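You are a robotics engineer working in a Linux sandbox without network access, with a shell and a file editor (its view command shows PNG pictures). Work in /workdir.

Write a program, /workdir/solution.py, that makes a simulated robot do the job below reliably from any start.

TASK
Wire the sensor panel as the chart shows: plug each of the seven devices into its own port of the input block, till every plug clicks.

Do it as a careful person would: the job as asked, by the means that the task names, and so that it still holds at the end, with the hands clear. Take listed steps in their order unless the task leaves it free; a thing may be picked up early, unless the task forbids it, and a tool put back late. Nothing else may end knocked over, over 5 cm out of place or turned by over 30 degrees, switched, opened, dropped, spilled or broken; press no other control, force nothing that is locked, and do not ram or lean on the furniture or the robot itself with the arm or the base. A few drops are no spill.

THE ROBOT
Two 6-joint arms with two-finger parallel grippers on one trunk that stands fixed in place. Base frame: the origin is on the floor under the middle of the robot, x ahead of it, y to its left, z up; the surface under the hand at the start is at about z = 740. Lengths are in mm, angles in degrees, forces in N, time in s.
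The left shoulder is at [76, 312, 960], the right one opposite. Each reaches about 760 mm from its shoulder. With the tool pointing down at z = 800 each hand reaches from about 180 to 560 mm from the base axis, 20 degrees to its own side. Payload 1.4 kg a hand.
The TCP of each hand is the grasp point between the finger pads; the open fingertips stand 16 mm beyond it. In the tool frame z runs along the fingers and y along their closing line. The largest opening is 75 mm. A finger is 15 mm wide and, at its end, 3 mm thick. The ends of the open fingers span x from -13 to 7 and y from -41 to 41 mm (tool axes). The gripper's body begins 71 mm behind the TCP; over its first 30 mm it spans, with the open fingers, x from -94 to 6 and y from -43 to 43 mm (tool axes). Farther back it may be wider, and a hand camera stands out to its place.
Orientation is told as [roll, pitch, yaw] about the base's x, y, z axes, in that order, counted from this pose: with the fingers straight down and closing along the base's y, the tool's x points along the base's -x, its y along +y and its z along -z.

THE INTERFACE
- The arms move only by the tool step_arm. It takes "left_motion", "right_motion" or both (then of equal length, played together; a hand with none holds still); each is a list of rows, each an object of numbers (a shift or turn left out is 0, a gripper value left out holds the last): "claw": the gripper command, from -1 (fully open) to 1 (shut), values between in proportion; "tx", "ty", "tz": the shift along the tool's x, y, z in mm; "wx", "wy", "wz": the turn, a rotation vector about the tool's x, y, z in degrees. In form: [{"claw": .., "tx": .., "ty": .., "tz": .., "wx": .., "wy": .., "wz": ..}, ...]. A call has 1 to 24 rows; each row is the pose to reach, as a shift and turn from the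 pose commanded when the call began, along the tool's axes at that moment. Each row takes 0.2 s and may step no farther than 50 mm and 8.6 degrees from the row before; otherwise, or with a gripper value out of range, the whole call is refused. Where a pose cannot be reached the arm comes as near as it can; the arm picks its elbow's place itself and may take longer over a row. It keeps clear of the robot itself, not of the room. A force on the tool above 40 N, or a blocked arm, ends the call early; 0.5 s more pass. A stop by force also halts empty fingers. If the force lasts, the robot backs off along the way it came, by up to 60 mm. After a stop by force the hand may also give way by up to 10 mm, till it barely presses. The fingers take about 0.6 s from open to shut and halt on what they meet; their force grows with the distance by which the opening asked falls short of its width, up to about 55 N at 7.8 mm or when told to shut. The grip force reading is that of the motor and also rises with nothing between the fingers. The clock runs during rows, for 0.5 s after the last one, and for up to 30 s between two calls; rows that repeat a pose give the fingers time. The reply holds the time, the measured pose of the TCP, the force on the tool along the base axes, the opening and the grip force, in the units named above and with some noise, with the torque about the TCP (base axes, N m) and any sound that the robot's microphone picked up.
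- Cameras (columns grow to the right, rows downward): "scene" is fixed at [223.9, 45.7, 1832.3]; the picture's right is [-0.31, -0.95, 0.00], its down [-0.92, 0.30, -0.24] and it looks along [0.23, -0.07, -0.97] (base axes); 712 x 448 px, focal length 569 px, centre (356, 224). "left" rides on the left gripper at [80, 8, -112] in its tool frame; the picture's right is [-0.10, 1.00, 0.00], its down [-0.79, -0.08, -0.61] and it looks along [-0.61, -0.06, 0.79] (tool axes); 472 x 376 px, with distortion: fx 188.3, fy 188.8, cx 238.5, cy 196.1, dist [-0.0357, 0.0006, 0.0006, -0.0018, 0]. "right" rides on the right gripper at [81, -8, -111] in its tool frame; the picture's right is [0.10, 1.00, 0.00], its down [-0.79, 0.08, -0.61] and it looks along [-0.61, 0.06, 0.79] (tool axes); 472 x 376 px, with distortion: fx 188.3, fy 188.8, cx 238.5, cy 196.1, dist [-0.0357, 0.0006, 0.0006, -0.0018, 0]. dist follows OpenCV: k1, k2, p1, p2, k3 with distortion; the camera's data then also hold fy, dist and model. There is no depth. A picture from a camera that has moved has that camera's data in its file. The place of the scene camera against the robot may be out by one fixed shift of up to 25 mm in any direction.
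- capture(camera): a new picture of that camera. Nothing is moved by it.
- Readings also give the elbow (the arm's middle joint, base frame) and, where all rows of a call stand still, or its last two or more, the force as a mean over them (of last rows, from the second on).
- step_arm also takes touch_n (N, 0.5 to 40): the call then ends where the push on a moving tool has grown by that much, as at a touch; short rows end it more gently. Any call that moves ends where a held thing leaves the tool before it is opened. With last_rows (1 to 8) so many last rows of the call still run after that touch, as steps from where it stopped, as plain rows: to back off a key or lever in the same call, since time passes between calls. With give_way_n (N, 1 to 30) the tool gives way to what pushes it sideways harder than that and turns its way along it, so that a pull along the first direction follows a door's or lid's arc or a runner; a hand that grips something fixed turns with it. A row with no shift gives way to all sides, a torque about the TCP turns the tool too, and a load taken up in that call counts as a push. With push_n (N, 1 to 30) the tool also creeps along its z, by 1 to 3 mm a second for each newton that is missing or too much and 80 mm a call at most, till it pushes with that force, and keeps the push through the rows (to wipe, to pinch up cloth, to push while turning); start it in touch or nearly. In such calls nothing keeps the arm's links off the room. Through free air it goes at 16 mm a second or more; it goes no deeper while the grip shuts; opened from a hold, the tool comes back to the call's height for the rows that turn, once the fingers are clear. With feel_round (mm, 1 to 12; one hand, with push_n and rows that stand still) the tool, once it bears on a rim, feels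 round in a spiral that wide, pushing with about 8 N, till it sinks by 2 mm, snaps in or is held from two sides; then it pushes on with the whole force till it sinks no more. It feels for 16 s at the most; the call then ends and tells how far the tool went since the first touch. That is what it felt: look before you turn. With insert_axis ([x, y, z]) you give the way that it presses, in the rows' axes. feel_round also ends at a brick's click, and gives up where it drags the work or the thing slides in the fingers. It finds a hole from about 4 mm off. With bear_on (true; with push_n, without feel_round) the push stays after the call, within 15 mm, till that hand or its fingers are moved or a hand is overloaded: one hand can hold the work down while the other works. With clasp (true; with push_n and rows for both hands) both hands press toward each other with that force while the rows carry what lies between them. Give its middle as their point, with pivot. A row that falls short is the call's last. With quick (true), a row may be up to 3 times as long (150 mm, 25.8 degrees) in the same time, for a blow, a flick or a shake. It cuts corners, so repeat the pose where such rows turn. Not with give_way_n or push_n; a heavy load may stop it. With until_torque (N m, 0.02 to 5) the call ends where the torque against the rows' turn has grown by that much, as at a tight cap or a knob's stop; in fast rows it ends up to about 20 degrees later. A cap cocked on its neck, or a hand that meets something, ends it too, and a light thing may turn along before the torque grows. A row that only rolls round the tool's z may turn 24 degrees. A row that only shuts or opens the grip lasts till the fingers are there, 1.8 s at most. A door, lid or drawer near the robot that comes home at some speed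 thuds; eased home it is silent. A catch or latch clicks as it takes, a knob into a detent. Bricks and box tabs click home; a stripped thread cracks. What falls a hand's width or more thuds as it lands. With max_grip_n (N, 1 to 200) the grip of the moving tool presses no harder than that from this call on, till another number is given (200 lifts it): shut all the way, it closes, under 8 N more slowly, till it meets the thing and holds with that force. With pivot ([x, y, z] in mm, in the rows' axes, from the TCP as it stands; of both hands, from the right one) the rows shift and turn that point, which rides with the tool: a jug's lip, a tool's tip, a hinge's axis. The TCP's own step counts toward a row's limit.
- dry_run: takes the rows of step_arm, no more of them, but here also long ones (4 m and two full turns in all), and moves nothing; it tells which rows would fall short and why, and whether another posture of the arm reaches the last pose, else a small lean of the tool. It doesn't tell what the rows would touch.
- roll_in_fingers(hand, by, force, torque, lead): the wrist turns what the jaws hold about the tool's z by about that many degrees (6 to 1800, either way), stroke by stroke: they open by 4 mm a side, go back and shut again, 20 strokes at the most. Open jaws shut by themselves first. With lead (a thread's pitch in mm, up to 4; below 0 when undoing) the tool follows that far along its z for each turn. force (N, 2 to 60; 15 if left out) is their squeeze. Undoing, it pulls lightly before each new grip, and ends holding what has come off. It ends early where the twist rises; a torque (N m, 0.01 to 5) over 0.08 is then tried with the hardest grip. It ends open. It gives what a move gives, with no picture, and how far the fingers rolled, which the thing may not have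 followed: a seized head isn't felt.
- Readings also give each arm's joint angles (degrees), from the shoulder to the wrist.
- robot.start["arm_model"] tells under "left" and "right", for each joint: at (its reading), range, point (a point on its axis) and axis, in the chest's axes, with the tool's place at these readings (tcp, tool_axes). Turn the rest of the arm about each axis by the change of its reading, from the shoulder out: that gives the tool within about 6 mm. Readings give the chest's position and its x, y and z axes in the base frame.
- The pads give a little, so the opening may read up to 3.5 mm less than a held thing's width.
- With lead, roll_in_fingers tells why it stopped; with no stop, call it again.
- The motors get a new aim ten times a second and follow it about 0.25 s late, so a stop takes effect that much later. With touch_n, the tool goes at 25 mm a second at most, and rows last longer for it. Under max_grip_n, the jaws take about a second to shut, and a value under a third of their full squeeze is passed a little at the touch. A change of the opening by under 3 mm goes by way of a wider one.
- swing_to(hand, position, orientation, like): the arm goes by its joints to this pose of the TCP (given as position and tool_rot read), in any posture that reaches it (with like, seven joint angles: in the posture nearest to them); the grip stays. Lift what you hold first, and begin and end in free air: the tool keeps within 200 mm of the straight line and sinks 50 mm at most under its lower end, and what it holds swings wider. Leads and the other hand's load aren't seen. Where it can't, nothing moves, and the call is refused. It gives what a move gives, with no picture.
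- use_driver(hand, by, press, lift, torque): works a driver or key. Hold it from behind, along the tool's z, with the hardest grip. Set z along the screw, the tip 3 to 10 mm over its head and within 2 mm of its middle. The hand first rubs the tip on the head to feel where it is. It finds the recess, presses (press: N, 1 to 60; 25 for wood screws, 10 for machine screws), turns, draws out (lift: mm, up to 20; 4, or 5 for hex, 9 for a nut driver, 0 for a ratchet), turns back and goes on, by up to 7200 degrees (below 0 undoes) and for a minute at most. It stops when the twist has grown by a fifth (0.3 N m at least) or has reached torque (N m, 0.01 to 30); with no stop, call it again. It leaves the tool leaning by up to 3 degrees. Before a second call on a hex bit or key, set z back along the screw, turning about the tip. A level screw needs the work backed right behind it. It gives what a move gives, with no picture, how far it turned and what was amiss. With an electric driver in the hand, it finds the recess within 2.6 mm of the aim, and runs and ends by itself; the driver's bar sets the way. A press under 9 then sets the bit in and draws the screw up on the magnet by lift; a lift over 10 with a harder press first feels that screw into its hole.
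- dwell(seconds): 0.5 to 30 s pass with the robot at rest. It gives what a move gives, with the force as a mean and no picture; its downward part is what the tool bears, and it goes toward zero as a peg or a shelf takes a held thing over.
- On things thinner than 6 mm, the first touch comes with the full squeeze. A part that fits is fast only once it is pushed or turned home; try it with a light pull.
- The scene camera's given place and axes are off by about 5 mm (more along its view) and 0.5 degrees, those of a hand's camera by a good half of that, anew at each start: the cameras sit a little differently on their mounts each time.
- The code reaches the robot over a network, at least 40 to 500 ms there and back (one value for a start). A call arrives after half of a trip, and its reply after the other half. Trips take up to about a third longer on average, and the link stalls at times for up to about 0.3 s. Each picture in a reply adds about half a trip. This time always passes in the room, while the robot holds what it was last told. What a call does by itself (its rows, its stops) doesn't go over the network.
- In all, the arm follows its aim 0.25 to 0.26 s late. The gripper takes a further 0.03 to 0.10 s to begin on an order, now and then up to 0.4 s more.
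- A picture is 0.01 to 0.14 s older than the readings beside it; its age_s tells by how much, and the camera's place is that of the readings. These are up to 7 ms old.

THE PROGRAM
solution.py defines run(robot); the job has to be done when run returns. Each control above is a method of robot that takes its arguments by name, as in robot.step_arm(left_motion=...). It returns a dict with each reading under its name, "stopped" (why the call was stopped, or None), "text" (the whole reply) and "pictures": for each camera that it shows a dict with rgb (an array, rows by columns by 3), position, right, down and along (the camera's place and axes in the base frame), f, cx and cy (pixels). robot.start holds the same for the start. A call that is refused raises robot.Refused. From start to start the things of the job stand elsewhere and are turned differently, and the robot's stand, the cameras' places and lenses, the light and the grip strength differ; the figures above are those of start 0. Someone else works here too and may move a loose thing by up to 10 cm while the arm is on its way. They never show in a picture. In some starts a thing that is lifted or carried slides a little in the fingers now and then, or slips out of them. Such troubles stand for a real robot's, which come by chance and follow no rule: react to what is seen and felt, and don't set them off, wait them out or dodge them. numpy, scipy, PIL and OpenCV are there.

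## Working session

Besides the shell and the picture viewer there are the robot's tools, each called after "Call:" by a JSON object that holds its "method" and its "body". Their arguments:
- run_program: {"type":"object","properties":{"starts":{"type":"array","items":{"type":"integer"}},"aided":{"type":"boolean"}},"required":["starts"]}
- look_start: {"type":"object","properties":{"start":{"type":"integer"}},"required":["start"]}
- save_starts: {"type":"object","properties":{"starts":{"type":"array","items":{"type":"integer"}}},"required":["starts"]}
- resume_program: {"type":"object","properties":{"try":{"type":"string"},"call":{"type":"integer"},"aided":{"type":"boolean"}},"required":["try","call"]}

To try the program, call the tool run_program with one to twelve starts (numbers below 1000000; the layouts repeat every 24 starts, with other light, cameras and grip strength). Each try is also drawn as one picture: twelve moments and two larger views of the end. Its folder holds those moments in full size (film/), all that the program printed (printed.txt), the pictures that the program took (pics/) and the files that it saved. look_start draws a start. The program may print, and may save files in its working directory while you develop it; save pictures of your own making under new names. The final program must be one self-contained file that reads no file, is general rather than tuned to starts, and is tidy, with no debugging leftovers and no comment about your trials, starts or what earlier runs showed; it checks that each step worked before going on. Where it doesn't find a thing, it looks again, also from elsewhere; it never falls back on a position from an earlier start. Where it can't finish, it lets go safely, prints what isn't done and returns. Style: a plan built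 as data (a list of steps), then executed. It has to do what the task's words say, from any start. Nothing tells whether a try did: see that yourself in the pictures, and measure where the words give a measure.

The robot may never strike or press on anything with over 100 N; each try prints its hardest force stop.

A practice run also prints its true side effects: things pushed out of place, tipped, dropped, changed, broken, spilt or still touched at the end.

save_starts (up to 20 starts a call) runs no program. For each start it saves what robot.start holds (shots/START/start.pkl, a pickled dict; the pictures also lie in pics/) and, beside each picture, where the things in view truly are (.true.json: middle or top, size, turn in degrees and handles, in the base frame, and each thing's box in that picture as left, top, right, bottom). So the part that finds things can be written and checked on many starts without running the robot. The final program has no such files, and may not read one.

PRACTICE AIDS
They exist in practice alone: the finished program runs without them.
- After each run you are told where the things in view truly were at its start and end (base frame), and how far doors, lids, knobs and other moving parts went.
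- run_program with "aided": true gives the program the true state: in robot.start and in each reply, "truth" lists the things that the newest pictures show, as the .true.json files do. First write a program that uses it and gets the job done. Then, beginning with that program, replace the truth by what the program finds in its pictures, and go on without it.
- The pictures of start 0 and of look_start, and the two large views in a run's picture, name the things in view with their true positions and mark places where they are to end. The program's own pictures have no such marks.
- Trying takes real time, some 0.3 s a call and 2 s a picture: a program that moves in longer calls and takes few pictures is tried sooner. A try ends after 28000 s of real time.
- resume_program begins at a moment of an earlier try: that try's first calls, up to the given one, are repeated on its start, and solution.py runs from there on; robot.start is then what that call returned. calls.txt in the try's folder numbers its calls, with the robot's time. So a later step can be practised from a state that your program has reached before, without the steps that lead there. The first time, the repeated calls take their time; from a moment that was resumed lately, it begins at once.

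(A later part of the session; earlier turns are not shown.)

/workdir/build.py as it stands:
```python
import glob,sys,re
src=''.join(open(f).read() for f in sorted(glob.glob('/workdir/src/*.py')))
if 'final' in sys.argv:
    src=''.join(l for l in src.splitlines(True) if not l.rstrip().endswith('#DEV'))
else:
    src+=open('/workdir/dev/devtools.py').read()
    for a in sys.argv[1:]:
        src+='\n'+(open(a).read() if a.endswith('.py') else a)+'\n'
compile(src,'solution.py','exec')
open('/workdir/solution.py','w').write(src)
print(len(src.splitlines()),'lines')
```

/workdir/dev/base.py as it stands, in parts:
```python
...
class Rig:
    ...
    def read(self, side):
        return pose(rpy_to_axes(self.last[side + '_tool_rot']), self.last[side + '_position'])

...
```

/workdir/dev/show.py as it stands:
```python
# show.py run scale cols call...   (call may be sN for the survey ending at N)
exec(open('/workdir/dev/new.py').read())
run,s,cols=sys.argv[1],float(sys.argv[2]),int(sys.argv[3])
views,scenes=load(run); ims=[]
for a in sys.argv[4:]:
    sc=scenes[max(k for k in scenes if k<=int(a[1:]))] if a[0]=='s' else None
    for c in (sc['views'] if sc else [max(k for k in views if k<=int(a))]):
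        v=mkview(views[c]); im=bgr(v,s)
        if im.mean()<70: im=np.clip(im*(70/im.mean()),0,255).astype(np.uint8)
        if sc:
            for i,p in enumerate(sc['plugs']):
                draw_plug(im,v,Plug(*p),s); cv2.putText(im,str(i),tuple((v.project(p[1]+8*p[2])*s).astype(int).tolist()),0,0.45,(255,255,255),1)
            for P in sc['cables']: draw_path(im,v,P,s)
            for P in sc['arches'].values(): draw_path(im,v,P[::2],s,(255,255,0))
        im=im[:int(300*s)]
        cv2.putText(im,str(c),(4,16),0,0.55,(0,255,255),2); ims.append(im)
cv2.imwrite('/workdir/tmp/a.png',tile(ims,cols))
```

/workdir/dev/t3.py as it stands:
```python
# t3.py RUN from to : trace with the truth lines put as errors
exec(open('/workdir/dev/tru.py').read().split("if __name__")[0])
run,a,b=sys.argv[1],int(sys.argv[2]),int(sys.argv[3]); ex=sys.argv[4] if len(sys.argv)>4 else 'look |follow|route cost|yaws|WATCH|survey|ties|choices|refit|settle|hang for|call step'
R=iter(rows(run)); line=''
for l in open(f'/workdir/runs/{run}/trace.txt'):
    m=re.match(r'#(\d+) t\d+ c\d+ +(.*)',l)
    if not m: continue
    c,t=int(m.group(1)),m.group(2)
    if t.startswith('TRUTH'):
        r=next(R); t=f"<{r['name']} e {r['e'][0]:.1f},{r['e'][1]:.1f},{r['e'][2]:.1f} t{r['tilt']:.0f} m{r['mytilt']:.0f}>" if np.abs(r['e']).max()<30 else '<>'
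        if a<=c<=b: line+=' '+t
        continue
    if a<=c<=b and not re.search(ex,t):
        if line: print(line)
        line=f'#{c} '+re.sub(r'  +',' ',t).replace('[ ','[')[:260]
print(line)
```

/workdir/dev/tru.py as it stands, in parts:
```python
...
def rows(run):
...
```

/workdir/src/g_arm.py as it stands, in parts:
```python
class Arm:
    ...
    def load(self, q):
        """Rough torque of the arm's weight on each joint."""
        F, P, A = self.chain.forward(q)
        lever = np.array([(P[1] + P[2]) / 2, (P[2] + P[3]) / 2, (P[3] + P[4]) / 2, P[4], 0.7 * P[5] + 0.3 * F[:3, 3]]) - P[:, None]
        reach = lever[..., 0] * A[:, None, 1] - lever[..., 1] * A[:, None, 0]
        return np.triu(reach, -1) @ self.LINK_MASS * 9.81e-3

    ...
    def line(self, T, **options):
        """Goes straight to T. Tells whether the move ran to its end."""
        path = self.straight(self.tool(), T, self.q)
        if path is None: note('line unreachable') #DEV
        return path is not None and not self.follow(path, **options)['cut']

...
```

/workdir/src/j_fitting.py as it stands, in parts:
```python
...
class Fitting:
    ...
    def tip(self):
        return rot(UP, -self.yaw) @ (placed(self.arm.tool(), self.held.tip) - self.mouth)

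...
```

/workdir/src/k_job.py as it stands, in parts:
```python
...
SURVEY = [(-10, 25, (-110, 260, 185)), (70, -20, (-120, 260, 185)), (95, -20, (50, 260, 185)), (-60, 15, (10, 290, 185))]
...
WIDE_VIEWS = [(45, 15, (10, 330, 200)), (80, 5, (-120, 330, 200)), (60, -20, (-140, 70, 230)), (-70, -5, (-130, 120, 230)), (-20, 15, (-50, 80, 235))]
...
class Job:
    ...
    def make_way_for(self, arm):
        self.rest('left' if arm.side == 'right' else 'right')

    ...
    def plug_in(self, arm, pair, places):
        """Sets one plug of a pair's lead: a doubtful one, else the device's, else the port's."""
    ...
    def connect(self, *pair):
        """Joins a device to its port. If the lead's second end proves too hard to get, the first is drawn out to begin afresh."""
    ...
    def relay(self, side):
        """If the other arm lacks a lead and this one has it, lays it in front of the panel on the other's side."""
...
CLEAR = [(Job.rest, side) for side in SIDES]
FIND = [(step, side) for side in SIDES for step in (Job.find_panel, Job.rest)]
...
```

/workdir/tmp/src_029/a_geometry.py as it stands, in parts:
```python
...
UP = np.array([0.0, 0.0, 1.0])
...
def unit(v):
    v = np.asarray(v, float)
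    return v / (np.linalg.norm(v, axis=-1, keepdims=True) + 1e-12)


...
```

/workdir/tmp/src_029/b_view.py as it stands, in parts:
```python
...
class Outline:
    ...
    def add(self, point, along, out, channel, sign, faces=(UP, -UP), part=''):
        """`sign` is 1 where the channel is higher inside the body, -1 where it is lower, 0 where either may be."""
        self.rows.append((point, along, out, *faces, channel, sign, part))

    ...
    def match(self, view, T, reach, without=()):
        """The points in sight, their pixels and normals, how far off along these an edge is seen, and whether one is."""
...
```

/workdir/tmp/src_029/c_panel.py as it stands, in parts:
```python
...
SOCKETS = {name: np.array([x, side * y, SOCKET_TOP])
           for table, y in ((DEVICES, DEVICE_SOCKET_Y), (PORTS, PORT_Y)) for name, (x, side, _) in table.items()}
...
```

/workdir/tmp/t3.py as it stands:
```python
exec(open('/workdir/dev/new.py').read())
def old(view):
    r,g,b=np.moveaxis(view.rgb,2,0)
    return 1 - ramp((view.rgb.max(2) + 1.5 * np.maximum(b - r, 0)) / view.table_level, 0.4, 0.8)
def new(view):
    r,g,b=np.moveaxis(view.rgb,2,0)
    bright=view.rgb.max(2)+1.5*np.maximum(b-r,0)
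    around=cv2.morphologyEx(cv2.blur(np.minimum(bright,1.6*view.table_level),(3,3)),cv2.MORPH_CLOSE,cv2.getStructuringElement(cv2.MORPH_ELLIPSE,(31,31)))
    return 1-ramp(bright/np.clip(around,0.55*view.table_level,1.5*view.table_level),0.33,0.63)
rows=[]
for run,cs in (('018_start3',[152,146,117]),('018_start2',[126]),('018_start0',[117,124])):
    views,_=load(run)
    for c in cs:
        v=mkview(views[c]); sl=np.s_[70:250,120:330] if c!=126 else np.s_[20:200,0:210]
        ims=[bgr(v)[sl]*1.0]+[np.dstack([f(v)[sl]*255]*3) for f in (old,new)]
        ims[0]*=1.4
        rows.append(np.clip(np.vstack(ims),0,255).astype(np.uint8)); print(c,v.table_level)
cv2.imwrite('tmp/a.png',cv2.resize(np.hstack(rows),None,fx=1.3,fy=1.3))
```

```bash
cd /workdir; cat > dev/x8.py <<'E'
def _test(job):
    side = 'left' if round(job.arms['left'].robot.start['left_position'][0] * 10) % 2 else 'right'
    other = 'left' if side == 'right' else 'right'
    arm, pair = job.arms[side], ('BIN A', '3') if side == 'left' else ('NEST', '6')
    for _ in range(3):
        try:
            job.plug_in(arm, pair, SURVEY)
            break
        except Setback:
            pass
    job.bench.doubtful.add(pair[0])
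    print(side, 'R1', job.connect(*pair))
    job.bench.doubtful.add(pair[1])
    print('reseat port', job.connect(*pair))
    print('relay', job.relay(other))
    job.make_way_for(arm)
    global free_leads
    old = free_leads
    free_leads = lambda plugs, links, sockets: [p for p in plugs if p.tip[0] < -110 and abs(p.tip[1]) < 200]
    for _ in range(3):
        try:
            job.plug_in(arm, ('BIN B', '1') if side == 'left' else ('VACUUM', '2'), SURVEY + WIDE_VIEWS * (_ > 0))
            print('took it')
            break
        except Setback as s:
            print(s)
    return True
PLAN = CLEAR + FIND + [(_test,)] + CLEAR
CALL_LIMIT = 400
E
python3 build.py dev/x8.py; python3 - <<'E'
import pickle,glob
for s in range(24):
    try: d=pickle.load(open(f'/workdir/shots/{s}/start.pkl','rb')); print(s,'LR'[1-round(d['left_position'][0]*10)%2],end=' ')
    except Exception as e: pass
E
```

```text
1999 lines
0 R 1 R 2 L 3 L 4 R 5 R 6 L 7 R 8 R 9 L 10 R 11 L 12 L 13 L 14 L 15 R 16 L 17 L 18 L 19 L 20 R 21 L 22 L 23 L 
```

Call:
{"method": "run_program", "body": {"starts": [2,3,4,7], "aided": true}}

```text
start 2: the program ran to its end; ended at 615 s after 306 calls; force stops 0; side effects: none; picture: runs/030_start2/film.png
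truly, at the start (base frame, mm): green lead middle [563.0, 294.0, 744.0]; green plug middle [618.0, 213.0, 748.0], turned 23.0 degrees; green plug middle [577.0, 200.0, 748.0], turned 21.0 degrees; yellow lead middle [505.0, 322.0, 745.0]; yellow plug middle [531.0, 229.0, 748.0], turned 7.0 degrees; yellow plug middle [489.0, 228.0, 748.0], turned 5.0 degrees; yellow lead middle [311.0, 211.0, 743.0]; yellow plug middle [339.0, 119.0, 748.0], turned 6.0 degrees; yellow plug middle [297.0, 116.0, 748.0], turned 6.0 degrees; yellow lead middle [371.0, 297.0, 743.0]; yellow plug middle [425.0, 217.0, 748.0], turned 23.0 degrees; yellow plug middle [385.0, 202.0, 748.0], turned 23.0 degrees; black lead middle [640.0, -349.0, 743.0]; black plug middle [631.0, -253.0, 748.0], turned 20.0 degrees; black plug middle [591.0, -266.0, 748.0], turned 20.0 degrees; yellow lead middle [491.0, -376.0, 743.0]
truly, at the end (base frame, mm): green lead middle [523.0, 279.0, 747.0]; green plug middle [603.0, 241.0, 748.0], turned -104.0 degrees; green plug middle [594.0, 218.0, 748.0], turned -137.0 degrees; yellow lead middle [505.0, 40.0, 836.0]; yellow plug middle [499.0, 113.0, 792.0], turned -168.0 degrees; yellow plug middle [450.0, 6.0, 792.0], turned 58.0 degrees; yellow lead middle [494.0, 178.0, 782.0]; yellow plug middle [450.0, 113.0, 792.0], turned -170.0 degrees; yellow plug middle [466.0, 318.0, 750.0], turned 31.0 degrees; yellow lead middle [387.0, 287.0, 743.0]; yellow plug middle [430.0, 197.0, 748.0], turned 16.0 degrees; yellow plug middle [392.0, 196.0, 748.0], turned 20.0 degrees; black lead middle [640.0, -349.0, 743.0]; black plug middle [631.0, -253.0, 748.0], turned 20.0 degrees; black plug middle [591.0, -266.0, 748.0], turned 20.0 degrees; yellow lead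 middle [378.0, -123.0, 772.0]
left R1 True
reseat port True
relay True
took it
Not done: NETWORK to port NET
Not done: SUPPLY to port 24 V
Not done: BIN B to port 1
Not done: VACUUM to port 2
Not done: BIN C to port 5
Not done: NEST to port 6

start 3: the program ran to its end; ended at 629 s after 331 calls; force stops 0; side effects: none; picture: runs/030_start3/film.png
truly, at the start (base frame, mm): green lead middle [605.0, 287.0, 743.0]; green plug middle [603.0, 190.0, 748.0], turned -12.0 degrees; green plug middle [562.0, 201.0, 748.0], turned -12.0 degrees; yellow lead middle [487.0, 368.0, 743.0]; yellow plug middle [522.0, 278.0, 748.0], turned 11.0 degrees; yellow plug middle [481.0, 271.0, 748.0], turned 11.0 degrees; yellow lead middle [362.0, 233.0, 743.0]; yellow plug middle [359.0, 151.0, 748.0], turned 9.0 degrees; yellow plug middle [318.0, 145.0, 748.0], turned 10.0 degrees; yellow lead middle [312.0, 374.0, 743.0]; yellow plug middle [353.0, 286.0, 748.0], turned 14.0 degrees; yellow plug middle [312.0, 277.0, 748.0], turned 14.0 degrees; black lead middle [617.0, -352.0, 743.0]; black plug middle [617.0, -256.0, 748.0], turned 15.0 degrees; black plug middle [576.0, -265.0, 748.0], turned 15.0 degrees; yellow lead middle [491.0, -357.0, 743.0]
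truly, at the end (base frame, mm): green lead middle [612.0, 269.0, 743.0]; green plug middle [595.0, 166.0, 748.0], turned -17.0 degrees; green plug middle [564.0, 197.0, 748.0], turned -10.0 degrees; yellow lead middle [481.0, 375.0, 743.0]; yellow plug middle [526.0, 287.0, 748.0], turned 15.0 degrees; yellow plug middle [467.0, 277.0, 748.0], turned 5.0 degrees; yellow lead middle [472.0, 276.0, 762.0]; yellow plug middle [415.0, 267.0, 748.0], turned 161.0 degrees; yellow plug middle [386.0, 237.0, 749.0], turned 85.0 degrees; yellow lead middle [482.0, 80.0, 805.0]; yellow plug middle [450.0, 7.0, 792.0], turned -46.0 degrees; yellow plug middle [498.0, 113.0, 792.0], turned -155.0 degrees; black lead middle [617.0, -352.0, 743.0]; black plug middle [617.0, -256.0, 748.0], turned 15.0 degrees; black plug middle [576.0, -265.0, 748.0], turned 15.0 degrees; yellow lead middle [323.0, 151.0, 746.0]
left R1 True
reseat port True
relay True
the grip is not fit for a socket
the plug has moved in the fingers
a finger stands on something
Not done: NETWORK to port NET
Not done: SUPPLY to port 24 V
Not done: BIN B to port 1
Not done: VACUUM to port 2
Not done: BIN C to port 5
Not done: NEST to port 6

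start 4: the program ran to its end; ended at 736 s after 370 calls; force stops 2, the hardest at 46 N; side effects: none; picture: runs/030_start4/film.png
truly, at the start (base frame, mm): green lead middle [522.0, 220.0, 743.0]; green plug middle [575.0, 139.0, 748.0], turned 23.0 degrees; green plug middle [535.0, 124.0, 748.0], turned 23.0 degrees; yellow lead middle [450.0, 239.0, 743.0]; yellow plug middle [477.0, 147.0, 748.0], turned 6.0 degrees; yellow plug middle [435.0, 144.0, 748.0], turned 6.0 degrees; yellow lead middle [360.0, 206.0, 743.0]; yellow plug middle [380.0, 111.0, 748.0], turned 1.0 degrees; yellow plug middle [338.0, 112.0, 748.0], turned 1.0 degrees; yellow lead middle [253.0, 223.0, 743.0]; yellow plug middle [271.0, 128.0, 748.0], turned 0.0 degrees; yellow plug middle [229.0, 129.0, 748.0], turned 0.0 degrees; black lead middle [575.0, -422.0, 743.0]; black plug middle [550.0, -329.0, 748.0], turned 30.0 degrees; black plug middle [513.0, -348.0, 748.0], turned 30.0 degrees; yellow lead middle [441.0, -457.0, 743.0]
truly, at the end (base frame, mm): green lead middle [522.0, 220.0, 743.0]; green plug middle [575.0, 139.0, 748.0], turned 23.0 degrees; green plug middle [535.0, 124.0, 748.0], turned 23.0 degrees; yellow lead middle [408.0, 219.0, 754.0]; yellow plug middle [401.0, 127.0, 748.0], turned 175.0 degrees; yellow plug middle [421.0, 127.0, 748.0], turned -167.0 degrees; yellow lead middle [270.0, 2.0, 746.0]; yellow plug middle [382.0, 88.0, 749.0], turned 106.0 degrees; yellow plug middle [266.0, -141.0, 748.0], turned 1.0 degrees; yellow lead middle [253.0, 223.0, 743.0]; yellow plug middle [271.0, 128.0, 748.0], turned 0.0 degrees; yellow plug middle [229.0, 129.0, 748.0], turned 0.0 degrees; black lead middle [575.0, -422.0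, 743.0]; black plug middle [550.0, -329.0, 748.0], turned 30.0 degrees; black plug middle [513.0, -348.0, 748.0], turned 30.0 degrees; yellow lead middle [423.0, -175.0, 855.0]
right R1 True
reseat port True
relay True
took it
Not done: NETWORK to port NET
Not done: SUPPLY to port 24 V
Not done: BIN B to port 1
Not done: VACUUM to port 2
Not done: BIN A to port 3
Not done: BIN C to port 5

start 7: the program ran to its end; ended at 649 s after 315 calls; force stops 0; side effects: none; picture: runs/030_start7/film.png
truly, at the start (base frame, mm): green lead middle [586.0, 391.0, 743.0]; green plug middle [627.0, 304.0, 748.0], turned 17.0 degrees; green plug middle [587.0, 293.0, 748.0], turned 13.0 degrees; yellow lead middle [518.0, 362.0, 743.0]; yellow plug middle [539.0, 267.0, 748.0], turned 3.0 degrees; yellow plug middle [497.0, 268.0, 748.0], turned 1.0 degrees; yellow lead middle [416.0, 406.0, 743.0]; yellow plug middle [433.0, 311.0, 748.0], turned 0.0 degrees; yellow plug middle [391.0, 313.0, 748.0], turned 0.0 degrees; yellow lead middle [293.0, 322.0, 743.0]; yellow plug middle [323.0, 230.0, 748.0], turned 7.0 degrees; yellow plug middle [281.0, 226.0, 748.0], turned 7.0 degrees; black lead middle [559.0, -253.0, 743.0]; black plug middle [628.0, -185.0, 748.0], turned -31.0 degrees; black plug middle [592.0, -163.0, 748.0], turned -31.0 degrees; yellow lead middle [491.0, -334.0, 743.0]
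truly, at the end (base frame, mm): green lead middle [590.0, 369.0, 743.0]; green plug middle [632.0, 282.0, 748.0], turned 14.0 degrees; green plug middle [592.0, 272.0, 748.0], turned 15.0 degrees; yellow lead middle [455.0, -340.0, 746.0]; yellow plug middle [434.0, -258.0, 749.0], turned 60.0 degrees; yellow plug middle [371.0, -277.0, 749.0], turned 43.0 degrees; yellow lead middle [416.0, 406.0, 743.0]; yellow plug middle [433.0, 311.0, 748.0], turned 0.0 degrees; yellow plug middle [391.0, 313.0, 748.0], turned 0.0 degrees; yellow lead middle [293.0, 322.0, 743.0]; yellow plug middle [323.0, 230.0, 748.0], turned 7.0 degrees; yellow plug middle [281.0, 226.0, 748.0], turned 7.0 degrees; black lead middle [580.0, -251.0, 743.0]; black plug middle [635.0, -172.0, 748.0], turned -22.0 degrees; black plug middle [596.0, -156.0, 748.0], turned -21.0 degrees; yellow lead middle [460.0, -62.0, 813.0]
right R1 True
reseat port True
relay True
the plug does not go in
no plug can be taken
no plug can be taken
Not done: NETWORK to port NET
Not done: SUPPLY to port 24 V
Not done: BIN B to port 1
Not done: VACUUM to port 2
Not done: BIN A to port 3
Not done: BIN C to port 5
```

```bash
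cd /workdir; python3 dev/sum.py 030 | cut -c1-170; grep -h "pulled\|pop\|PULL\|stopped in" runs/030_start4/trace.txt | cut -c1-200 | head -30
```

```text
== 030_start2 port True; relay True; took it; Not done: NETWORK to port NET; Not done: SUPPLY to port 24 V; Not done: BIN B to port 1; Not done: VACUUM to port 2; Not don
BIN A #33 g[63 0 0 32] z1b34d2s2 h14/0 y-20#55(0,1,-6)COK
BIN A z50b34d0s1 ^^h14/1 (0,0,-6)COK
3 #115 g[63 0 0 32] z5b36d-0s-2 h14/0 !!#127 the plug has moved in the fingers
3 #143 g[85 0 0 32 34] z3b35d3s1 h14/1 !!#153 unfit
3 #168 g[61 -8 0 32] z1b31d8s1 h14/1 y-20#184(2,0,-5)COK
3 z51b35d-0s2 ^^^h14/1 (0,0,-5)C#250 g[59 0 0 32] z4b35d1s0 h14/0 OK
BIN B #274 g[59 0 0 32] z1b33d2s2 h14/0 y-20#296(-2,0,-6)COK
   ok/setbacks [5, 2] calls 306
== 030_start3 ; a finger stands on something; Not done: NETWORK to port NET; Not done: SUPPLY to port 24 V; Not done: BIN B to port 1; Not done: VACUUM to port 2; Not don
BIN A #35 g[59 0 0 32] z1b33d2s-1 h14/0 y-20#55(-4,0,-5)COK
BIN A z49b33d-1s2 ^^^h14/0 (7,-3,1)^(4,-2,1)^(1,0,-2)COK
3 #138 g[63 8 0 32] z3b35d1s-1 h14/1 y-20#154(-4,0,-6)COK
3 z50b34d-2s2 ^^^h14/1 (1,0,-5)C#223 g[59 0 0 32] z4b35d0s1 h14/1 OK
BIN B #247 g[63 -8 0 32] z2b43d-1s6 h14/2 !!#256 unfit
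BIN B #281 g[63 8 -10 24] z6b34d-4s0 h14/2 !!#298 the plug has moved in the fingers
BIN B #322 g[100 0 180 24 34] z8!!#328 a finger stands on something
   ok/setbacks [4, 3] calls 331
== 030_start4 ort True; relay True; took it; Not done: NETWORK to port NET; Not done: SUPPLY to port 24 V; Not done: BIN B to port 1; Not done: VACUUM to port 2; Not done
NEST #30 g[59 0 0 32] z2b36d2s0 h14/1 y20#51(0,0,-2)pp<STOP#60>pu48OK
NEST z52b36d-1s0 ^^h14/-1 (0,0,-3)COK
6 #123 g[63 0 0 32] z1b35d2s-1 h14/0 y45#137(-1,0,-5)pppu50COK
6 z52b36d-1s1 ^^h14/1 (0,0,-4)ppp<STOP#198>u0^^!!#206 the plug has not clicked, and has not come back with the hand
6 z51b35d0s1 ^^h16/-8 (0,-2,-3)^(0,-2,-4)pC#271 g[59 0 0 32] z2b35d2s1 h15/1 <STOP#281>!!#281 lay the lead has slipped out of the fingers
6 #301 g[59 0 0 32] z3b34d1s-3 h14/2 OK
VACUUM #326 g[59 0 0 32] z0b37d2s-2 h14/0 y20#347(-1,0,-4)pp<STOP#356>pu48C<STOP#368>OK
   ok/setbacks [5, 2] calls 370
== 030_start7 e taken; no plug can be taken; Not done: NETWORK to port NET; Not done: SUPPLY to port 24 V; Not done: BIN B to port 1; Not done: VACUUM to port 2; Not done
NEST #33 g[59 0 0 32] z1b35d2s1 h14/1 y20#56(0,0,-6)COK
NEST z51b35d1s2 ^^^h14/1 (-1,0,-5)COK
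6 #120 g[72 0 0 32] z0b33d2s-1 h14/0 y20#136(1,0,-3)u58COK
6 z51b34d-1s-3 ^^^h14/2 (0,1,-5)C#206 g[59 0 0 32] z1b35d2s0 h14/1 OK
VACUUM #232 g[72 8 0 32] z0b36d-0s-2 h14/2 y20#252(4,0,-3)^(-4,0,-3)u26^^!!#273 the plug does not go in
VACUUM !!#294 no plug can be taken
VACUUM !!#312 no plug can be taken
   ok/setbacks [4, 3] calls 315
#60 t103 c15   call step_arm right F [-1.1, -1.1, 2.6] gap 14.1  ['stopped in row 10 (right hand): the arm was blocked; the commanded pose is now the measured one']
#82 t141 c23 PULL OUT NEST
#89 t158 c25 pulled 3 [ 0.5 -1.3 -9.9]
#90 t160 c25   call step_arm right F [-0.1, 1.0, -5.1] gap 14.2  ['heard: pop']
#90 t160 c25 pulled 10 [12.3 -0.8 19.3]
#170 t310 c53 PULL OUT 6
#177 t330 c54 pulled 3 [ 0.6 -1.5 -7.4]
#178 t332 c54   call step_arm right F [0.9, 1.7, -5.9] gap 14.1  ['heard: pop']
#178 t332 c54 pulled 10 [10.3 -0.7 13.8]
#198 t365 c58   call step_arm right F [0.3, -0.5, 5.4] gap 0.0  ['stopped in row 12 (right hand): the force on the tool passed its limit at 46 N (the readings are from after the stop); the commanded p
#201 t370 c58 pulled 3 [-17.8  -1.2  -8.5]
#202 t372 c58 pulled 10 [ 4.5 -6.2  9.5]
#219 t401 c71 PULL OUT 6
#226 t423 c73 pulled 3 [ 9.  -1.8  0. ]
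#227 t425 c73 pulled 10 [18.3 -4.9 27.2]
#239 t445 c77 pulled 3 [ 6.8 -2.5  9.3]
#281 t544 c105   call step_arm left F [0.7, 1.9, 2.0] gap 0.0  ['stopped in row 9 (left hand): the held thing left the tool; the commanded pose is now the measured one']
#356 t710 c148   call step_arm right F [-2.5, -1.0, 3.8] gap 14.4  ['stopped in row 10 (right hand): the arm was blocked; the commanded pose is now the measured one']
#368 t730 c148   call step_arm right F [-2.0, -0.3, 3.6] gap 28.2  ['stopped in row 2 (right hand): the force on the tool passed its limit at 40 N (the readings are from after the stop); the commanded
```

```bash
cd /workdir; python3 dev/t3.py 030_start4 46 70 | cut -c1-210; python3 dev/t3.py 030_start4 136 152 | cut -c1-210; python3 dev/t3.py 030_start4 186 200 | cut -c1-210;  python3 dev/t3.py 030_start4 346 370 | cut -c1-210
```

```text
#48 hold gap 14.1 slide -0.8 score 0.43 tip [31.8 0. 28.2] <>
#51 before yaw 20.0 give 0.0 tip [-5.3 0.4 6.2] <>
#54 lowered tip [-0.5 -0.2 -3.4] rim -0.9 <>
#54 lean 59 surprise -1
#55 pressed 1 F [0.9, 0.2, 12.7] tip [-2.6 0.3 -11.3] False <>
#57 pressed 6 F [-1.3, 0.5, 15.9] tip [-2.1 0.3 -12.4] False <>
#60 pressed 3 F [-1.1, -1.1, 2.6] tip [0.1 0.3 -11.1] False <>
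#64 call swing_to right F [0.6, 0.6, 0.6] gap 15.2 {'hand': 'right'} []
#67 stood up, lean 48 tip [0. -0.1 -9.7] gap 15.2 <>
#137 before yaw 45.0 give 0.0 tip [-7.6 0.7 8. ] <>
#140 lowered tip [-1.1 -0.2 -5.6] rim -0.7 <>
#140 lean 63 surprise -2
#141 pressed 1 F [1.3, 3.1, 9.1] tip [-3.8 2.5 -11.3] False <>
#143 pressed 6 F [4.3, 3.1, 9.2] tip [-3.9 1.1 -11.2] False <>
#146 pressed 3 F [-0.2, 0.9, 16.9] tip [-4.8 3.3 -14. ] False <>
#152 stood up, lean 50 tip [0. -0.1 -7.7] gap 15.4 <>
#187 lowered tip [-0.1 -0.2 -4. ] rim 0.1 <>
#187 lean 55 surprise 0
#188 pressed 1 F [-0.2, 1.8, 12.5] tip [-1.6 1.5 -9.8] False <>
#190 pressed 6 F [-0.9, 1.6, 14.1] tip [-1.4 1.3 -11.3] False <>
#193 pressed 3 F [0.0, -0.9, 7.8] tip [-2.6 2.4 -12.2] False <>
#197 call swing_to right F [-1.5, -2.1, 3.3] gap 0.0 {'hand': 'right'} ['stopped (right hand): the held thing left the tool; the commanded pose is now the measured one']
#199 stood up, lean 0 tip [0.2 3. -21.5] gap 0.0 <>
#347 before yaw 20.0 give 0.0 tip [-7.6 1.3 4.5] <>
#350 lowered tip [-0.6 -0.1 -3.8] rim 0.2 <>
#350 lean 59 surprise -1
#351 pressed 1 F [1.8, 0.8, 10.5] tip [-3.5 1.4 -10. ] False <>
#353 pressed 6 F [0.5, 1.3, 13.3] tip [-3.5 1. -11.9] False <>
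#356 pressed 3 F [-2.5, -1.0, 3.8] tip [-0.1 0.2 -8.7] False <>
#360 call swing_to right F [-0.2, -0.8, 0.1] gap 15.0 {'hand': 'right'} []
#363 stood up, lean 48 tip [-0. -0.1 -6.8] gap 15.0 <>
#365 pressed 3 F [-0.6, 2.1, 16.0] tip [-5.1 0.5 -16.8] True <>
#368 line unreachable
#368 === STEP rest ['left']
#368 === STEP rest ['right']
#369 call swing_to right F [-1.5, 0.9, 2.3] gap 28.2 {'hand': 'right'} []
```

```bash
cd /workdir; grep -n "snap" runs/030_start4/trace.txt | cut -c1-170; python3 dev/sum.py 029_start4 | grep "VACUUM\|NEST\|^6\|^2\|SUPP\|24 V" | cut -c1-150; python3 dev/t3.py 029_start4 290 800 | grep "pressed\|lowered\|lean\|hold" | sed -n '1,8p;30,60p' | cut -c1-150; cat tmp/k5.py | head -30
```

```text
96:#65 t112 c15   call step_arm right F [-1.8, -1.6, -2.0] gap 15.2  ['heard: snap']
162:#108 t190 c28   call step_arm right F [-2.7, -0.8, 17.6] gap 14.2  ['heard: snap']
227:#154 t283 c43   call step_arm right F [3.3, 3.4, 12.1] gap 14.1  ["right hand out of reach, approached as far as the arm can: row 7 (row 7: the arm would meet the rob
371:#250 t465 c77   call step_arm right F [1.9, 3.2, 12.3] gap 15.6  ['heard: snap']
532:#365 t727 c148   call step_arm right F [-0.6, 2.1, 16.0] gap 14.4  ["right hand out of reach, approached as far as the arm can: row 8 (row 8: the arm would meet the r
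SUPPLY #106 g[67 -8 -10 32] z-0b34d-0s3 h14/3 y20#126(1,0,-5)u59u52COK
24 V #152 g[67 -8 0 32] z1b33d-0s-1 h14/1 y25#168(2,0,-5)u62u51COK
VACUUM #274 g[59 0 0 32] z0b36d2s1 h14/1 y20#293(-1,0,-5)COK
2 #313 g[63 0 0 32] z1b36d2s1 h14/0 y20#329(0,1,-5)ppu49COK
NEST #514 g[59 0 0 24] z2b36d2s0 h14/0 y75#534(-4,-1,0)^(-7,0,0)^(-2,3,0)^(-4,-1,0)^^!!#568 the plug does not go in
NEST #583 g[59 0 0 32] z1b36d2s-2 h0/-4 !!#593 the plug is not in the fingers
NEST #604 g[59 0 0 32] z1b33d2s0 h14/1 y75#623(-2,0,-2)COK
6 #643 g[63 0 0 32] z2b36d3s1 h14/1 y45#658(2,-1,-3)u52pCOK
#291 hold gap 14.1 slide -0.5 score 0.47 tip [31.5 0. 27.9] <>
#297 lowered tip [-0.8 -0.2 -6. ] rim -1.3 <>
#297 lean 57 surprise -4
#298 pressed 1 F [1.9, 1.4, 11.2] tip [-0.9 0.5 -12.5] True <>
#319 held back 35.6 deep 2.0 side 0.7 lean 63 score 0.77 <>
#322 hold gap 14.3 slide 0.5 score 0.58 tip [33.1 0. 25.3] <>
#325 hold gap 14.3 slide -0.3 score 0.47 tip [32.8 0. 25.2] <>
#333 lowered tip [0.4 0.8 -6.1] rim -0.9 <>
#457 lean 56 surprise -5
#458 pressed 1 F [-6.6, 6.8, 21.5] tip [-2. -0.8 -15.6] True <pressed e 3.2,0.8,-4.0 t0 m177>
#479 held back 35.9 deep 2.0 side 0.0 lean 73 score 0.73 <lying e 1.4,0.6,0.8 t91 m90>
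#482 hold gap 14.3 slide 1.8 score 0.47 tip [36.5 0. 20.4] <hold e 1.3,-0.1,-1.8 t90 m90>
#485 hold gap 14.3 slide -1.9 score 0.29 tip [34.7 0. 19.8] <hold e 0.5,-0.1,-0.5 t2 m180>
#493 lowered tip [0.3 -0.1 -5.5] rim -0.7 <lowered e 0.1,-0.8,-0.1 t2 m180>
#493 lean 72 surprise -3
#497 stood up, lean 58 tip [-0. 0.8 -6. ] gap 15.0 <stood e 0.7,-1.0,-0.6 t4 m180>
#499 pressed 1 F [-1.5, 2.8, 15.6] tip [-1.2 -1.9 -14.6] True <pressed e 2.9,1.4,-4.0 t1 m176>
#520 held back 36.5 deep 1.7 side 0.1 lean 59 score 0.7 <>
#523 hold gap 14.1 slide -0.5 score 0.4 tip [31.6 0. 28.2] <>
#531 hold gap 14.1 slide 0.0 score 0.38 tip [31.7 0. 28.2] <>
#538 lowered tip [-4.5 -0.6 -0.3] rim -0.7 <>
#546 lowered tip [-6.7 -0.4 -0.1] rim -0.5 <>
#556 lowered tip [-2.4 2.6 -0.2] rim -0.5 <>
#564 lowered tip [-4.2 -1.4 -0.1] rim 0.2 <>
#590 held back 35.5 deep 1.8 side -1.9 lean 59 score 0.75 <>
#593 hold gap 0.0 slide -4.0 score 0.24 tip [28.1 0. 25.5] <>
#610 held back 33.3 deep 1.9 side 0.1 lean 59 score 0.76 <lying e 1.0,0.3,0.1 t91 m90>
#613 hold gap 14.4 slide 0.9 score 0.42 tip [30.2 0. 27.2] <>
#621 hold gap 14.4 slide -0.8 score 0.4 tip [29.5 0. 26.7] <>
#627 lowered tip [-1.5 -0.2 -2.2] rim 0.2 <>
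#627 lean 55 surprise -6
#628 pressed 1 F [-3.8, 3.2, 17.0] tip [-2. 0.4 -15. ] True <>
#650 held back 36.0 deep 2.9 side 0.7 lean 63 score 0.67 <>
#653 hold gap 14.3 slide 0.6 score 0.45 tip [34. 0. 24.8] <>
#656 hold gap 14.3 slide -0.2 score 0.43 tip [33.8 0. 24.7] <>
#662 lowered tip [1.5 -0.6 -3.5] rim -0.9 <>
#662 lean 63 surprise -1
#665 stood up, lean 52 tip [0. -0. -3.1] gap 15.0 <>
#667 pressed 1 F [-3.6, -2.1, 12.5] tip [-1.3 1.5 -9.7] False <>
exec(open('/workdir/dev/tru.py').read().split("if __name__")[0])
import glob
def nums(s): return [float(x) for x in re.findall(r'-?\d+\.?\d*(?:e-?\d+)?',s)]
D=[]
for d in sorted(glob.glob(f'/workdir/runs/{sys.argv[1]}*')):
    run=d.split('/')[-1]; R=iter(rows(run)); cur=None
    for l in open(d+'/trace.txt'):
        m=re.match(r'#(\d+) t\d+ c\d+ +(.*)',l)
        if not m: continue
        c,t=int(m.group(1)),m.group(2)
        if t.startswith('before'): cur=dict(give=nums(t)[1],n=0,u=0)
        if t.startswith('lean'): cur['s']=nums(t)[1]
        if t.startswith('lowered'): cur['l']=nums(t)
        if t.startswith('pressed'): v=nums(t); ok=t.endswith('True')
        if t.startswith('TRUTH'):
            r=next(R)
            if np.abs(r['e']).max()>30 or cur is None: continue
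            off=r['centre']-SOCKETS[r['step']]; deep=unit(r['deep']*[1,1,0]); st=np.sign(off@deep)*r['tilt']
            if r['name']=='before': cur['tb']=r['tilt']; cur['eb']=r['e'][0]
            if r['name']=='lowered': cur['tl']=st; cur['z']=off[2]-15.7
            if r['name']=='stood': cur['u']=1
            if r['name']=='pressed' and r['tilt']<20 and cur['n']==0:
                cur['n']=1; D.append((r['step'],cur['give'],cur['s'],cur['tl'],st,ok,cur['u'],cur['eb'],cur['z'],cur['l'][0],cur['l'][2]-cur['l'][3]))
A=np.array([d[1:] for d in D if d[6]==0],float)
for lo,hi in((-20,-7.5),(-7.5,-5.5),(-5.5,-3.5),(-3.5,-1.5),(-1.5,1.5),(1.5,20)):
    B=A[(A[:,1]>lo)&(A[:,1]<=hi)]; print(lo,hi,len(B),'lowered tilt',B[:,2].mean().round(1),B[:,2].std().round(1),'pressed tilt',B[:,3].mean().round(1),B[:,3].std().round(1),'ok',B[:,4].mean().round(2),'eb',B[:,6].mean().round(1))
A=np.array([d[1:] for d in D],float); good=A[:,7]<7.5
print('good entries: ahead',np.percentile(A[good,8],[0,2,10,50,90,98,100]),'drop',np.percentile(A[good,9],[0,2,10,50,90,98,100]))
print('others',A[~good][:,[7,8,9,4]])
```

```bash
cd /workdir; cat dev/tru.py | head -30; cat > tmp/m6.py <<'E'
exec(open('/workdir/dev/tru.py').read().split("if __name__")[0])
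import glob
def nums(s): return [float(x) for x in re.findall(r'-?\d+\.?\d*(?:e-?\d+)?',s)]
ok=[]
for d in sorted(glob.glob('/workdir/runs/029*')+glob.glob('/workdir/runs/030*')):
    run=d.split('/')[-1]; R=iter(rows(run)); line=''
    for l in open(d+'/trace.txt'):
        m=re.match(r'#(\d+) t\d+ c\d+ +(.*)',l)
        if not m: continue
        c,t=int(m.group(1)),m.group(2)
        if t.startswith('before'): line=''; yaw=nums(t)[0]
        if t.startswith('pressed'): v=nums(t); good=t.endswith('True')
        if t.startswith('TRUTH'):
            r=next(R)
            if np.abs(r['e']).max()>30 or r['name'] not in('lowered','pressed','stood'): continue
            s=min(SOCKETS,key=lambda s:np.linalg.norm((r['centre']-SOCKETS[s])[:2]))
            off=r['centre']-SOCKETS[s]; deep=unit(r['deep']*[1,1,0]); side=np.cross(UP,deep)
            if r['name']=='pressed':
                line+=f" [g{v[0]:.0f} F{v[3]:.0f} a{v[4]:.0f} t{r['tilt']:.0f} o{off@deep:.1f},{off@side:.1f} z{off[2]-15.7:.0f}{'C' if good else ''}]"
                if good:
                    if line.count('[')>1: print(run[2:],c,s,int(yaw),line)
                    else: ok.append((v[3],v[4],r['tilt'],off@deep,off@side))
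            else: line+=f" {r['name'][0]}(t{r['tilt']:.0f} o{off@deep:.1f},{off@side:.1f} z{off[2]-15.7:.0f})"
print(len(ok)); print(np.percentile(ok,[2,10,50,90,98],axis=0).round(1))
E
python3 tmp/m6.py | cut -c1-260
```

```text
exec(open('/workdir/dev/new.py').read())
import re
def rows(run):
    views,scenes=load(run); o=inv(next(iter(scenes.values()))['arm']['base'])[:3,3]
    O=np.array([round((o[0]-25)/50)*50+25.3, round((o[1]+15)/50)*50-15,740]); step=''
    for l in open(f'/workdir/runs/{run}/trace.txt'):
        if '=== STEP plug_in' in l: step=re.findall(r"'([^']*)'",l)[0]
        if 'TRUTH' in l:
            c=int(l.split()[0][1:]); name,side,mine,axis,ty,centre,tilt,yaw,ft=eval(l[l.index('TRUTH')+6:])
            mine,axis,ty=map(np.array,(mine,axis,ty)); e=np.array(centre)-O-mine; deep=np.cross(ty,axis)*-1
            yield dict(c=c,step=step,name=name,e=np.array([e@deep,e@ty,e@axis]),tilt=tilt,mytilt=math.degrees(math.acos(axis[2])),centre=np.array(centre)-O,mine=mine,axis=axis,ty=ty,deep=deep,yaw=yaw)
if __name__=='__main__':
  for run in sys.argv[1].split(','):
    line=''; n=0
    for r in rows(run):
        if r['name']=='lying':
            if n>1: print(line)
            line=f"{run[-2:]} {r['step']} #{r['c']}"; n=0
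        if r['name']=='before' : n+=2
        if n<=2 and r['name'] in ('lying','hold','before','lowered'):
            line+=f" {r['name'][:2]}[{r['e'][0]:.0f},{r['e'][1]:.0f},{r['e'][2]:.0f}|{r['tilt']-r['mytilt']:.0f}]".replace('-0','0')
    if n>1: print(line)
9_start1 119 NET -25  l(t7 o3.3,-0.7 z5) [g1 F20 a-1 t5 o2.0,-0.2 z3] [g6 F19 a-1 t0 o-0.3,-0.1 z-1C]
9_start10 90 NETWORK -30  l(t5 o1.4,0.9 z5) [g1 F17 a4 t8 o3.3,-0.3 z4] [g6 F17 a6 t4 o1.1,-0.4 z3] s(t3 o1.1,-0.4 z2) [g3 F24 a1 t0 o-0.3,-0.1 z-1C]
9_start10 133 NET -25  l(t11 o5.1,0.1 z7) [g1 F15 a2 t9 o3.3,-0.7 z5] [g6 F15 a3 t5 o2.0,-0.2 z4] s(t6 o2.0,-0.2 z4) [g3 F23 a-2 t6 o2.0,-0.2 z0C]
9_start10 576 BIN A -80  l(t4 o-1.9,1.1 z10) [g1 F17 a-1 t8 o1.0,0.5 z10] [g6 F21 a1 t4 o1.8,-0.6 z3] s(t3 o0.8,-0.4 z3) [g3 F24 a-1 t3 o0.7,-1.4 z2] [g9 F24 a-2 t4 o-2.3,-0.9 z2] [g15 F25 a-1 t10 o-4.3,-0.6 z1] [g-3 F17 a-2 t7 o2.8,-0.9 z0C]
9_start11 63 NETWORK -30  l(t4 o1.4,0.9 z4) [g1 F21 a1 t9 o3.3,-0.3 z3] [g6 F18 a3 t5 o1.1,-0.4 z0C]
9_start11 114 NET -25  l(t10 o4.2,-0.3 z5) s(t11 o4.2,-0.3 z6) s(t7 o2.9,0.2 z6) [g1 F18 a2 t9 o3.8,0.6 z3] [g6 F16 a4 t5 o1.5,0.7 z2] s(t9 o2.9,0.2 z1) [g3 F18 a-0 t2 o0.6,0.3 z0C]
9_start11 612 BIN A -75  l(t3 o1.1,0.4 z5) [g1 F20 a-2 t4 o2.0,0.1 z3] [g6 F25 a-1 t2 o-1.1,0.0 z2] s(t2 o1.0,0.4 z4) [g3 F23 a-2 t1 o-0.2,-0.3 z2] [g9 F26 a-0 t6 o-2.1,0.3 z1] [g15 F25 a1 t12 o-4.3,-0.1 z1C]
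9_start12 615 5 -20  l(t6 o1.9,-0.3 z5) [g1 F19 a-2 t5 o1.6,0.6 z1] [g6 F17 a-1 t2 o-0.6,0.8 z0C]
9_start22 62 NETWORK -30  l(t5 o1.9,0.1 z5) [g1 F18 a1 t5 o1.9,0.1 z4] [g6 F17 a2 t1 o-0.3,-0.1 z0C]
9_start5 189 NET -25  l(t6 o2.0,-0.2 z4) [g1 F18 a4 t13 o5.1,0.2 z3] [g6 F15 a6 t9 o3.8,0.7 z3] s(t7 o2.9,0.2 z4) [g3 F15 a-1 t1 o-0.3,-0.1 z0C]
9_start5 241 SUPPLY 20  l(t4 o1.6,-0.7 z5) [g1 F19 a5 t10 o4.1,0.5 z3] [g6 F13 a6 t5 o1.9,0.3 z3] s(t5 o1.9,0.3 z2) [g3 F20 a-0 t1 o-0.3,0.0 z0C]
9_start5 402 1 -20  l(t5 o1.9,-0.3 z4) [g1 F16 a4 t7 o2.9,-0.0 z3] [g6 F1 a6 t3 o0.7,0.2 z0C]
9_start7 71 NETWORK -30  l(t5 o1.9,0.1 z5) [g1 F17 a4 t9 o3.3,-0.3 z4] [g6 F16 a5 t5 o1.1,-0.4 z3] s(t4 o1.9,0.1 z2) [g3 F20 a-1 t1 o-0.3,-0.1 z0C]
9_start7 187 SUPPLY 20  l(t7 o2.8,-0.1 z4) [g1 F16 a6 t8 o2.8,-0.1 z4] [g6 F18 a6 t4 o1.6,-0.7 z4] s(t4 o1.9,0.3 z4) [g3 F14 a-0 t4 o-1.3,0.4 z0C]
9_start8 276 SUPPLY -10  l(t3 o0.6,1.0 z5) [g1 F22 a-2 t6 o1.7,0.2 z3] [g6 F20 a-0 t0 o-0.3,-0.1 z0C]
9_start8 668 BIN C -20  l(t3 o0.6,0.3 z5) [g1 F11 a-3 t1 o-0.3,-0.0 z4] [g6 F12 a-15 t4 o-2.5,0.2 z3] s(t10 o4.1,-0.5 z2) s(t7 o2.8,0.1 z2) s(t4 o-2.5,0.3 z2) [g3 F20 a-3 t3 o-1.3,-0.3 z0C]
115
[[11.5 -4.5  0.  -1.6 -0.6]
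 [14.4 -2.9  0.  -1.2 -0.4]
 [17.6 -1.5  1.  -0.3 -0. ]
 [21.  -0.3  3.   0.9  0.4]
 [23.1  0.5  4.   1.1  0.6]]
```

```bash
cd /workdir; python3 dev/t3.py 030_start7 232 273 | cut -c1-190; python3 dev/t3.py 030_start2 120 128 | cut -c1-190; python3 dev/t3.py 030_start3 82 122 | cut -c1-190;  python3 dev/t3.py 030_start3 286 298 | cut -c1-190; python3 dev/show.py 030_start7 1.0 4 249 255 263 267
```

```text
#232 === STEP ['VACUUM']
#232 chosen [72. 8. 0. 32.]
#238 at grip, tool off [-1. 1.9 0.2] tips 0.1
#238 held back 36.5 deep -0.3 side -1.7 lean 72 score 0.72 <lying e -0.7,-3.3,0.1 t93 m90>
#241 hold gap 14.5 slide 1.6 score 0.59 tip [36.1 0. 23.3] <hold e -2.1,-0.0,0.4 t92 m91>
#249 hold gap 14.4 slide -0.7 score 0.44 tip [35.4 0. 23. ] <hold e -2.3,-0.5,0.1 t4 m180>
#252 before yaw 20.0 give 0.0 tip [-7.8 -0.8 5.8] <before e -2.4,0.1,1.2 t5 m180>
#255 lowered tip [3.8 -0.1 -2.3] rim 0.9 <lowered e -1.8,0.3,0.1 t4 m180>
#256 pulled 3 [7.3 -2.3 11.8]
#261 before yaw 20.0 give 0.0 tip [-9.3 -1.5 5.4] <before e -2.1,0.2,-0.2 t4 m180>
#265 lowered tip [-4.3 -0.5 -5.5] rim -2.3 <lowered e -3.9,-0.4,-0.0 t14 m180>
#265 lean 72 surprise -7
#269 stood up, lean 26 tip [-0. 1.2 -21.8] gap 14.7 <stood e -11.4,0.5,-7.8 t44 m154>
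#271 pulled 3 [7.1 5.6 -4.9]
#272 pulled 10 [21.2 5.3 32.2]
#273 SETBACK VACUUM the plug does not go in
#273 place [-35. -295. 8.] 130 4.0
#121 at grip, tool off [2.7 -1.1 5. ] tips 4.8
#121 held back 36.1 deep -0.3 side -2.4 lean 63 score 0.75 <lying e 2.4,-3.0,-1.3 t90 m90>
#124 hold gap 14.5 slide -0.1 score 0.46 tip [32. 0. 27.4] <hold e 2.4,-1.0,-0.4 t90 m90>
#127 hold gap 14.2 slide -0.3 score 0.43 tip [31.7 0. 27.2] <hold e 3.6,-1.0,-0.9 t1 m180>
#127 SETBACK 3 the plug has moved in the fingers
#127 place [-27. 302. 8.] 135 4.5
#83 pulled 3 [0.3 -0.6 -8.6]
#84 pulled 10 [1.5 0.8 -5.4]
#85 pulled 16 [38.8 -2.7 67.8]
#87 hold gap 14.4 slide 0.3 score 0.35 tip [26.3 0. 31.4] <hold e -0.9,-0.3,-0.8 t1 m180>
#95 hold gap 14.4 slide -0.1 score 0.32 tip [26.3 0. 31.3] <hold e -1.5,-0.3,-0.3 t0 m180>
#99 before yaw -5.0 give 0.0 tip [-7.5 0.5 5.1] <before e -0.9,-0.1,-1.5 t1 m180>
#103 lowered tip [7. -3. -0.5] rim -1.1 <lowered e -1.7,-0.5,-1.1 t1 m180>
#104 pulled 3 [8.4 -1.8 18.3]
#109 before yaw -5.0 give 0.0 tip [-10. 1.4 4. ] <before e -1.5,-0.2,-0.6 t1 m180>
#113 lowered tip [4.1 -2.5 -0.5] rim -1.2 <lowered e -1.1,-0.1,-0.1 t1 m180>
#114 pulled 3 [8.9 -1.6 19.6]
#119 before yaw -5.0 give 0.0 tip [-4.5 -0.5 6.6] <before e -1.6,-1.0,-1.0 t1 m180>
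#122 lowered tip [0.9 0.2 -3.9] rim -1.4 <lowered e -1.2,-0.0,-0.5 t1 m180>
#122 lean 55 surprise 2
#287 at grip, tool off [-0.5 -0.5 6.5] tips 6.5
#287 held back 33.6 deep -3.8 side 0.1 lean 62 score 0.69 <lying e 2.4,-1.2,-0.8 t91 m91>
#290 hold gap 14.2 slide 1.6 score 0.53 tip [29.4 0. 30.8] <hold e 2.2,-0.2,-1.3 t91 m91>
#298 hold gap 13.9 slide -1.4 score 0.36 tip [28.2 0. 30.1] <hold e 3.4,0.2,-0.4 t3 m180>
#298 SETBACK BIN B the plug has moved in the fingers
#298 place [-66. 295. 8.] -100 4.2
```

View /workdir/tmp/a.png

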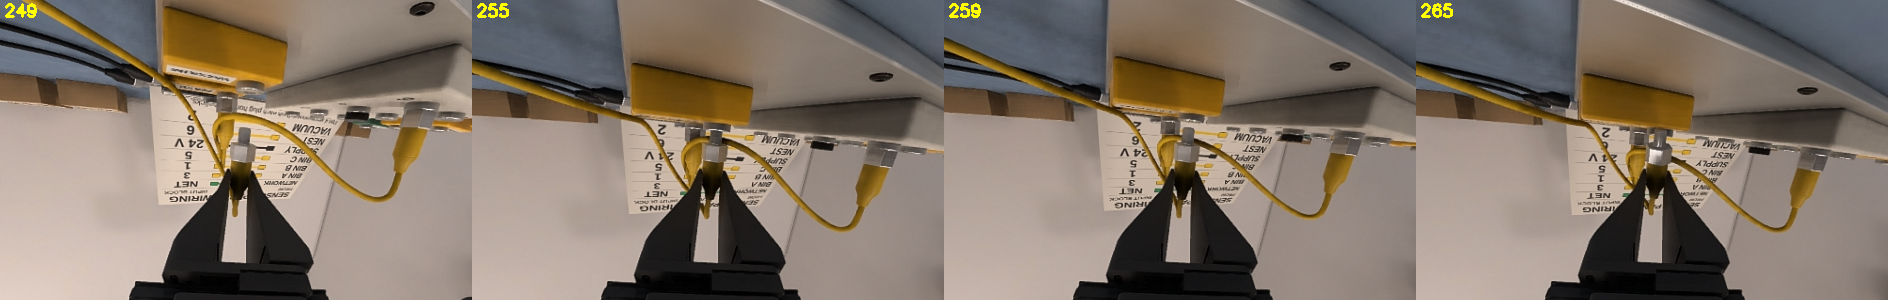

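```bash
cd /workdir; sed -i "s/if '=== STEP plug_in' in l: step=re.findall(r\"'(\[^'\]\*)'\",l)\[0\]/if '=== STEP' in l: step=(re.findall(r\"'([^']*)'\",l)+[''])[0]/" dev/tru.py; cat > tmp/m7.py <<'E'
exec(open('/workdir/dev/tru.py').read().split("if __name__")[0])
import glob
for pre in sys.argv[1:]:
  D=[]
  for d in sorted(glob.glob(f'/workdir/runs/{pre}*')):
    run=d.split('/')[-1]; b=None
    for r in rows(run):
        if np.abs(r['e']).max()>30: continue
        if r['name']=='before': b=r
        if r['name']=='lowered' and b: D.append((b['tilt'],r['tilt'],b['e'][0],r['e'][0],b['e'][1],b['e'][2])); b=None
  D=np.array(D); print(pre,len(D)); print(np.percentile(np.c_[D,D[:,1]-D[:,0]],[2,10,50,90,98],axis=0).round(1))
E
python3 tmp/m7.py 029 030
```

```text
029 165
[[ 0.   0.  -2.4 -3.  -2.4 -2.5 -1. ]
 [ 1.   1.  -0.2 -0.4 -1.8 -1.7  0. ]
 [ 2.   3.   1.5  1.2 -0.4 -0.4  1. ]
 [ 7.   9.   3.1  2.5  0.6  0.8  3.6]
 [30.3 38.2  4.6  4.   1.9  1.8  9.4]]
030 13
[[ 0.   0.2 -2.3 -3.4 -1.2 -1.4 -0.8]
 [ 0.2  1.  -2.  -2.  -0.9 -1.1  0. ]
 [ 1.   1.  -0.4 -1.1 -0.  -0.5  0. ]
 [ 3.6  3.8  3.5  3.   0.5  0.2  1. ]
 [ 4.8 11.6  4.2  3.9  1.2  1.   7.8]]
```

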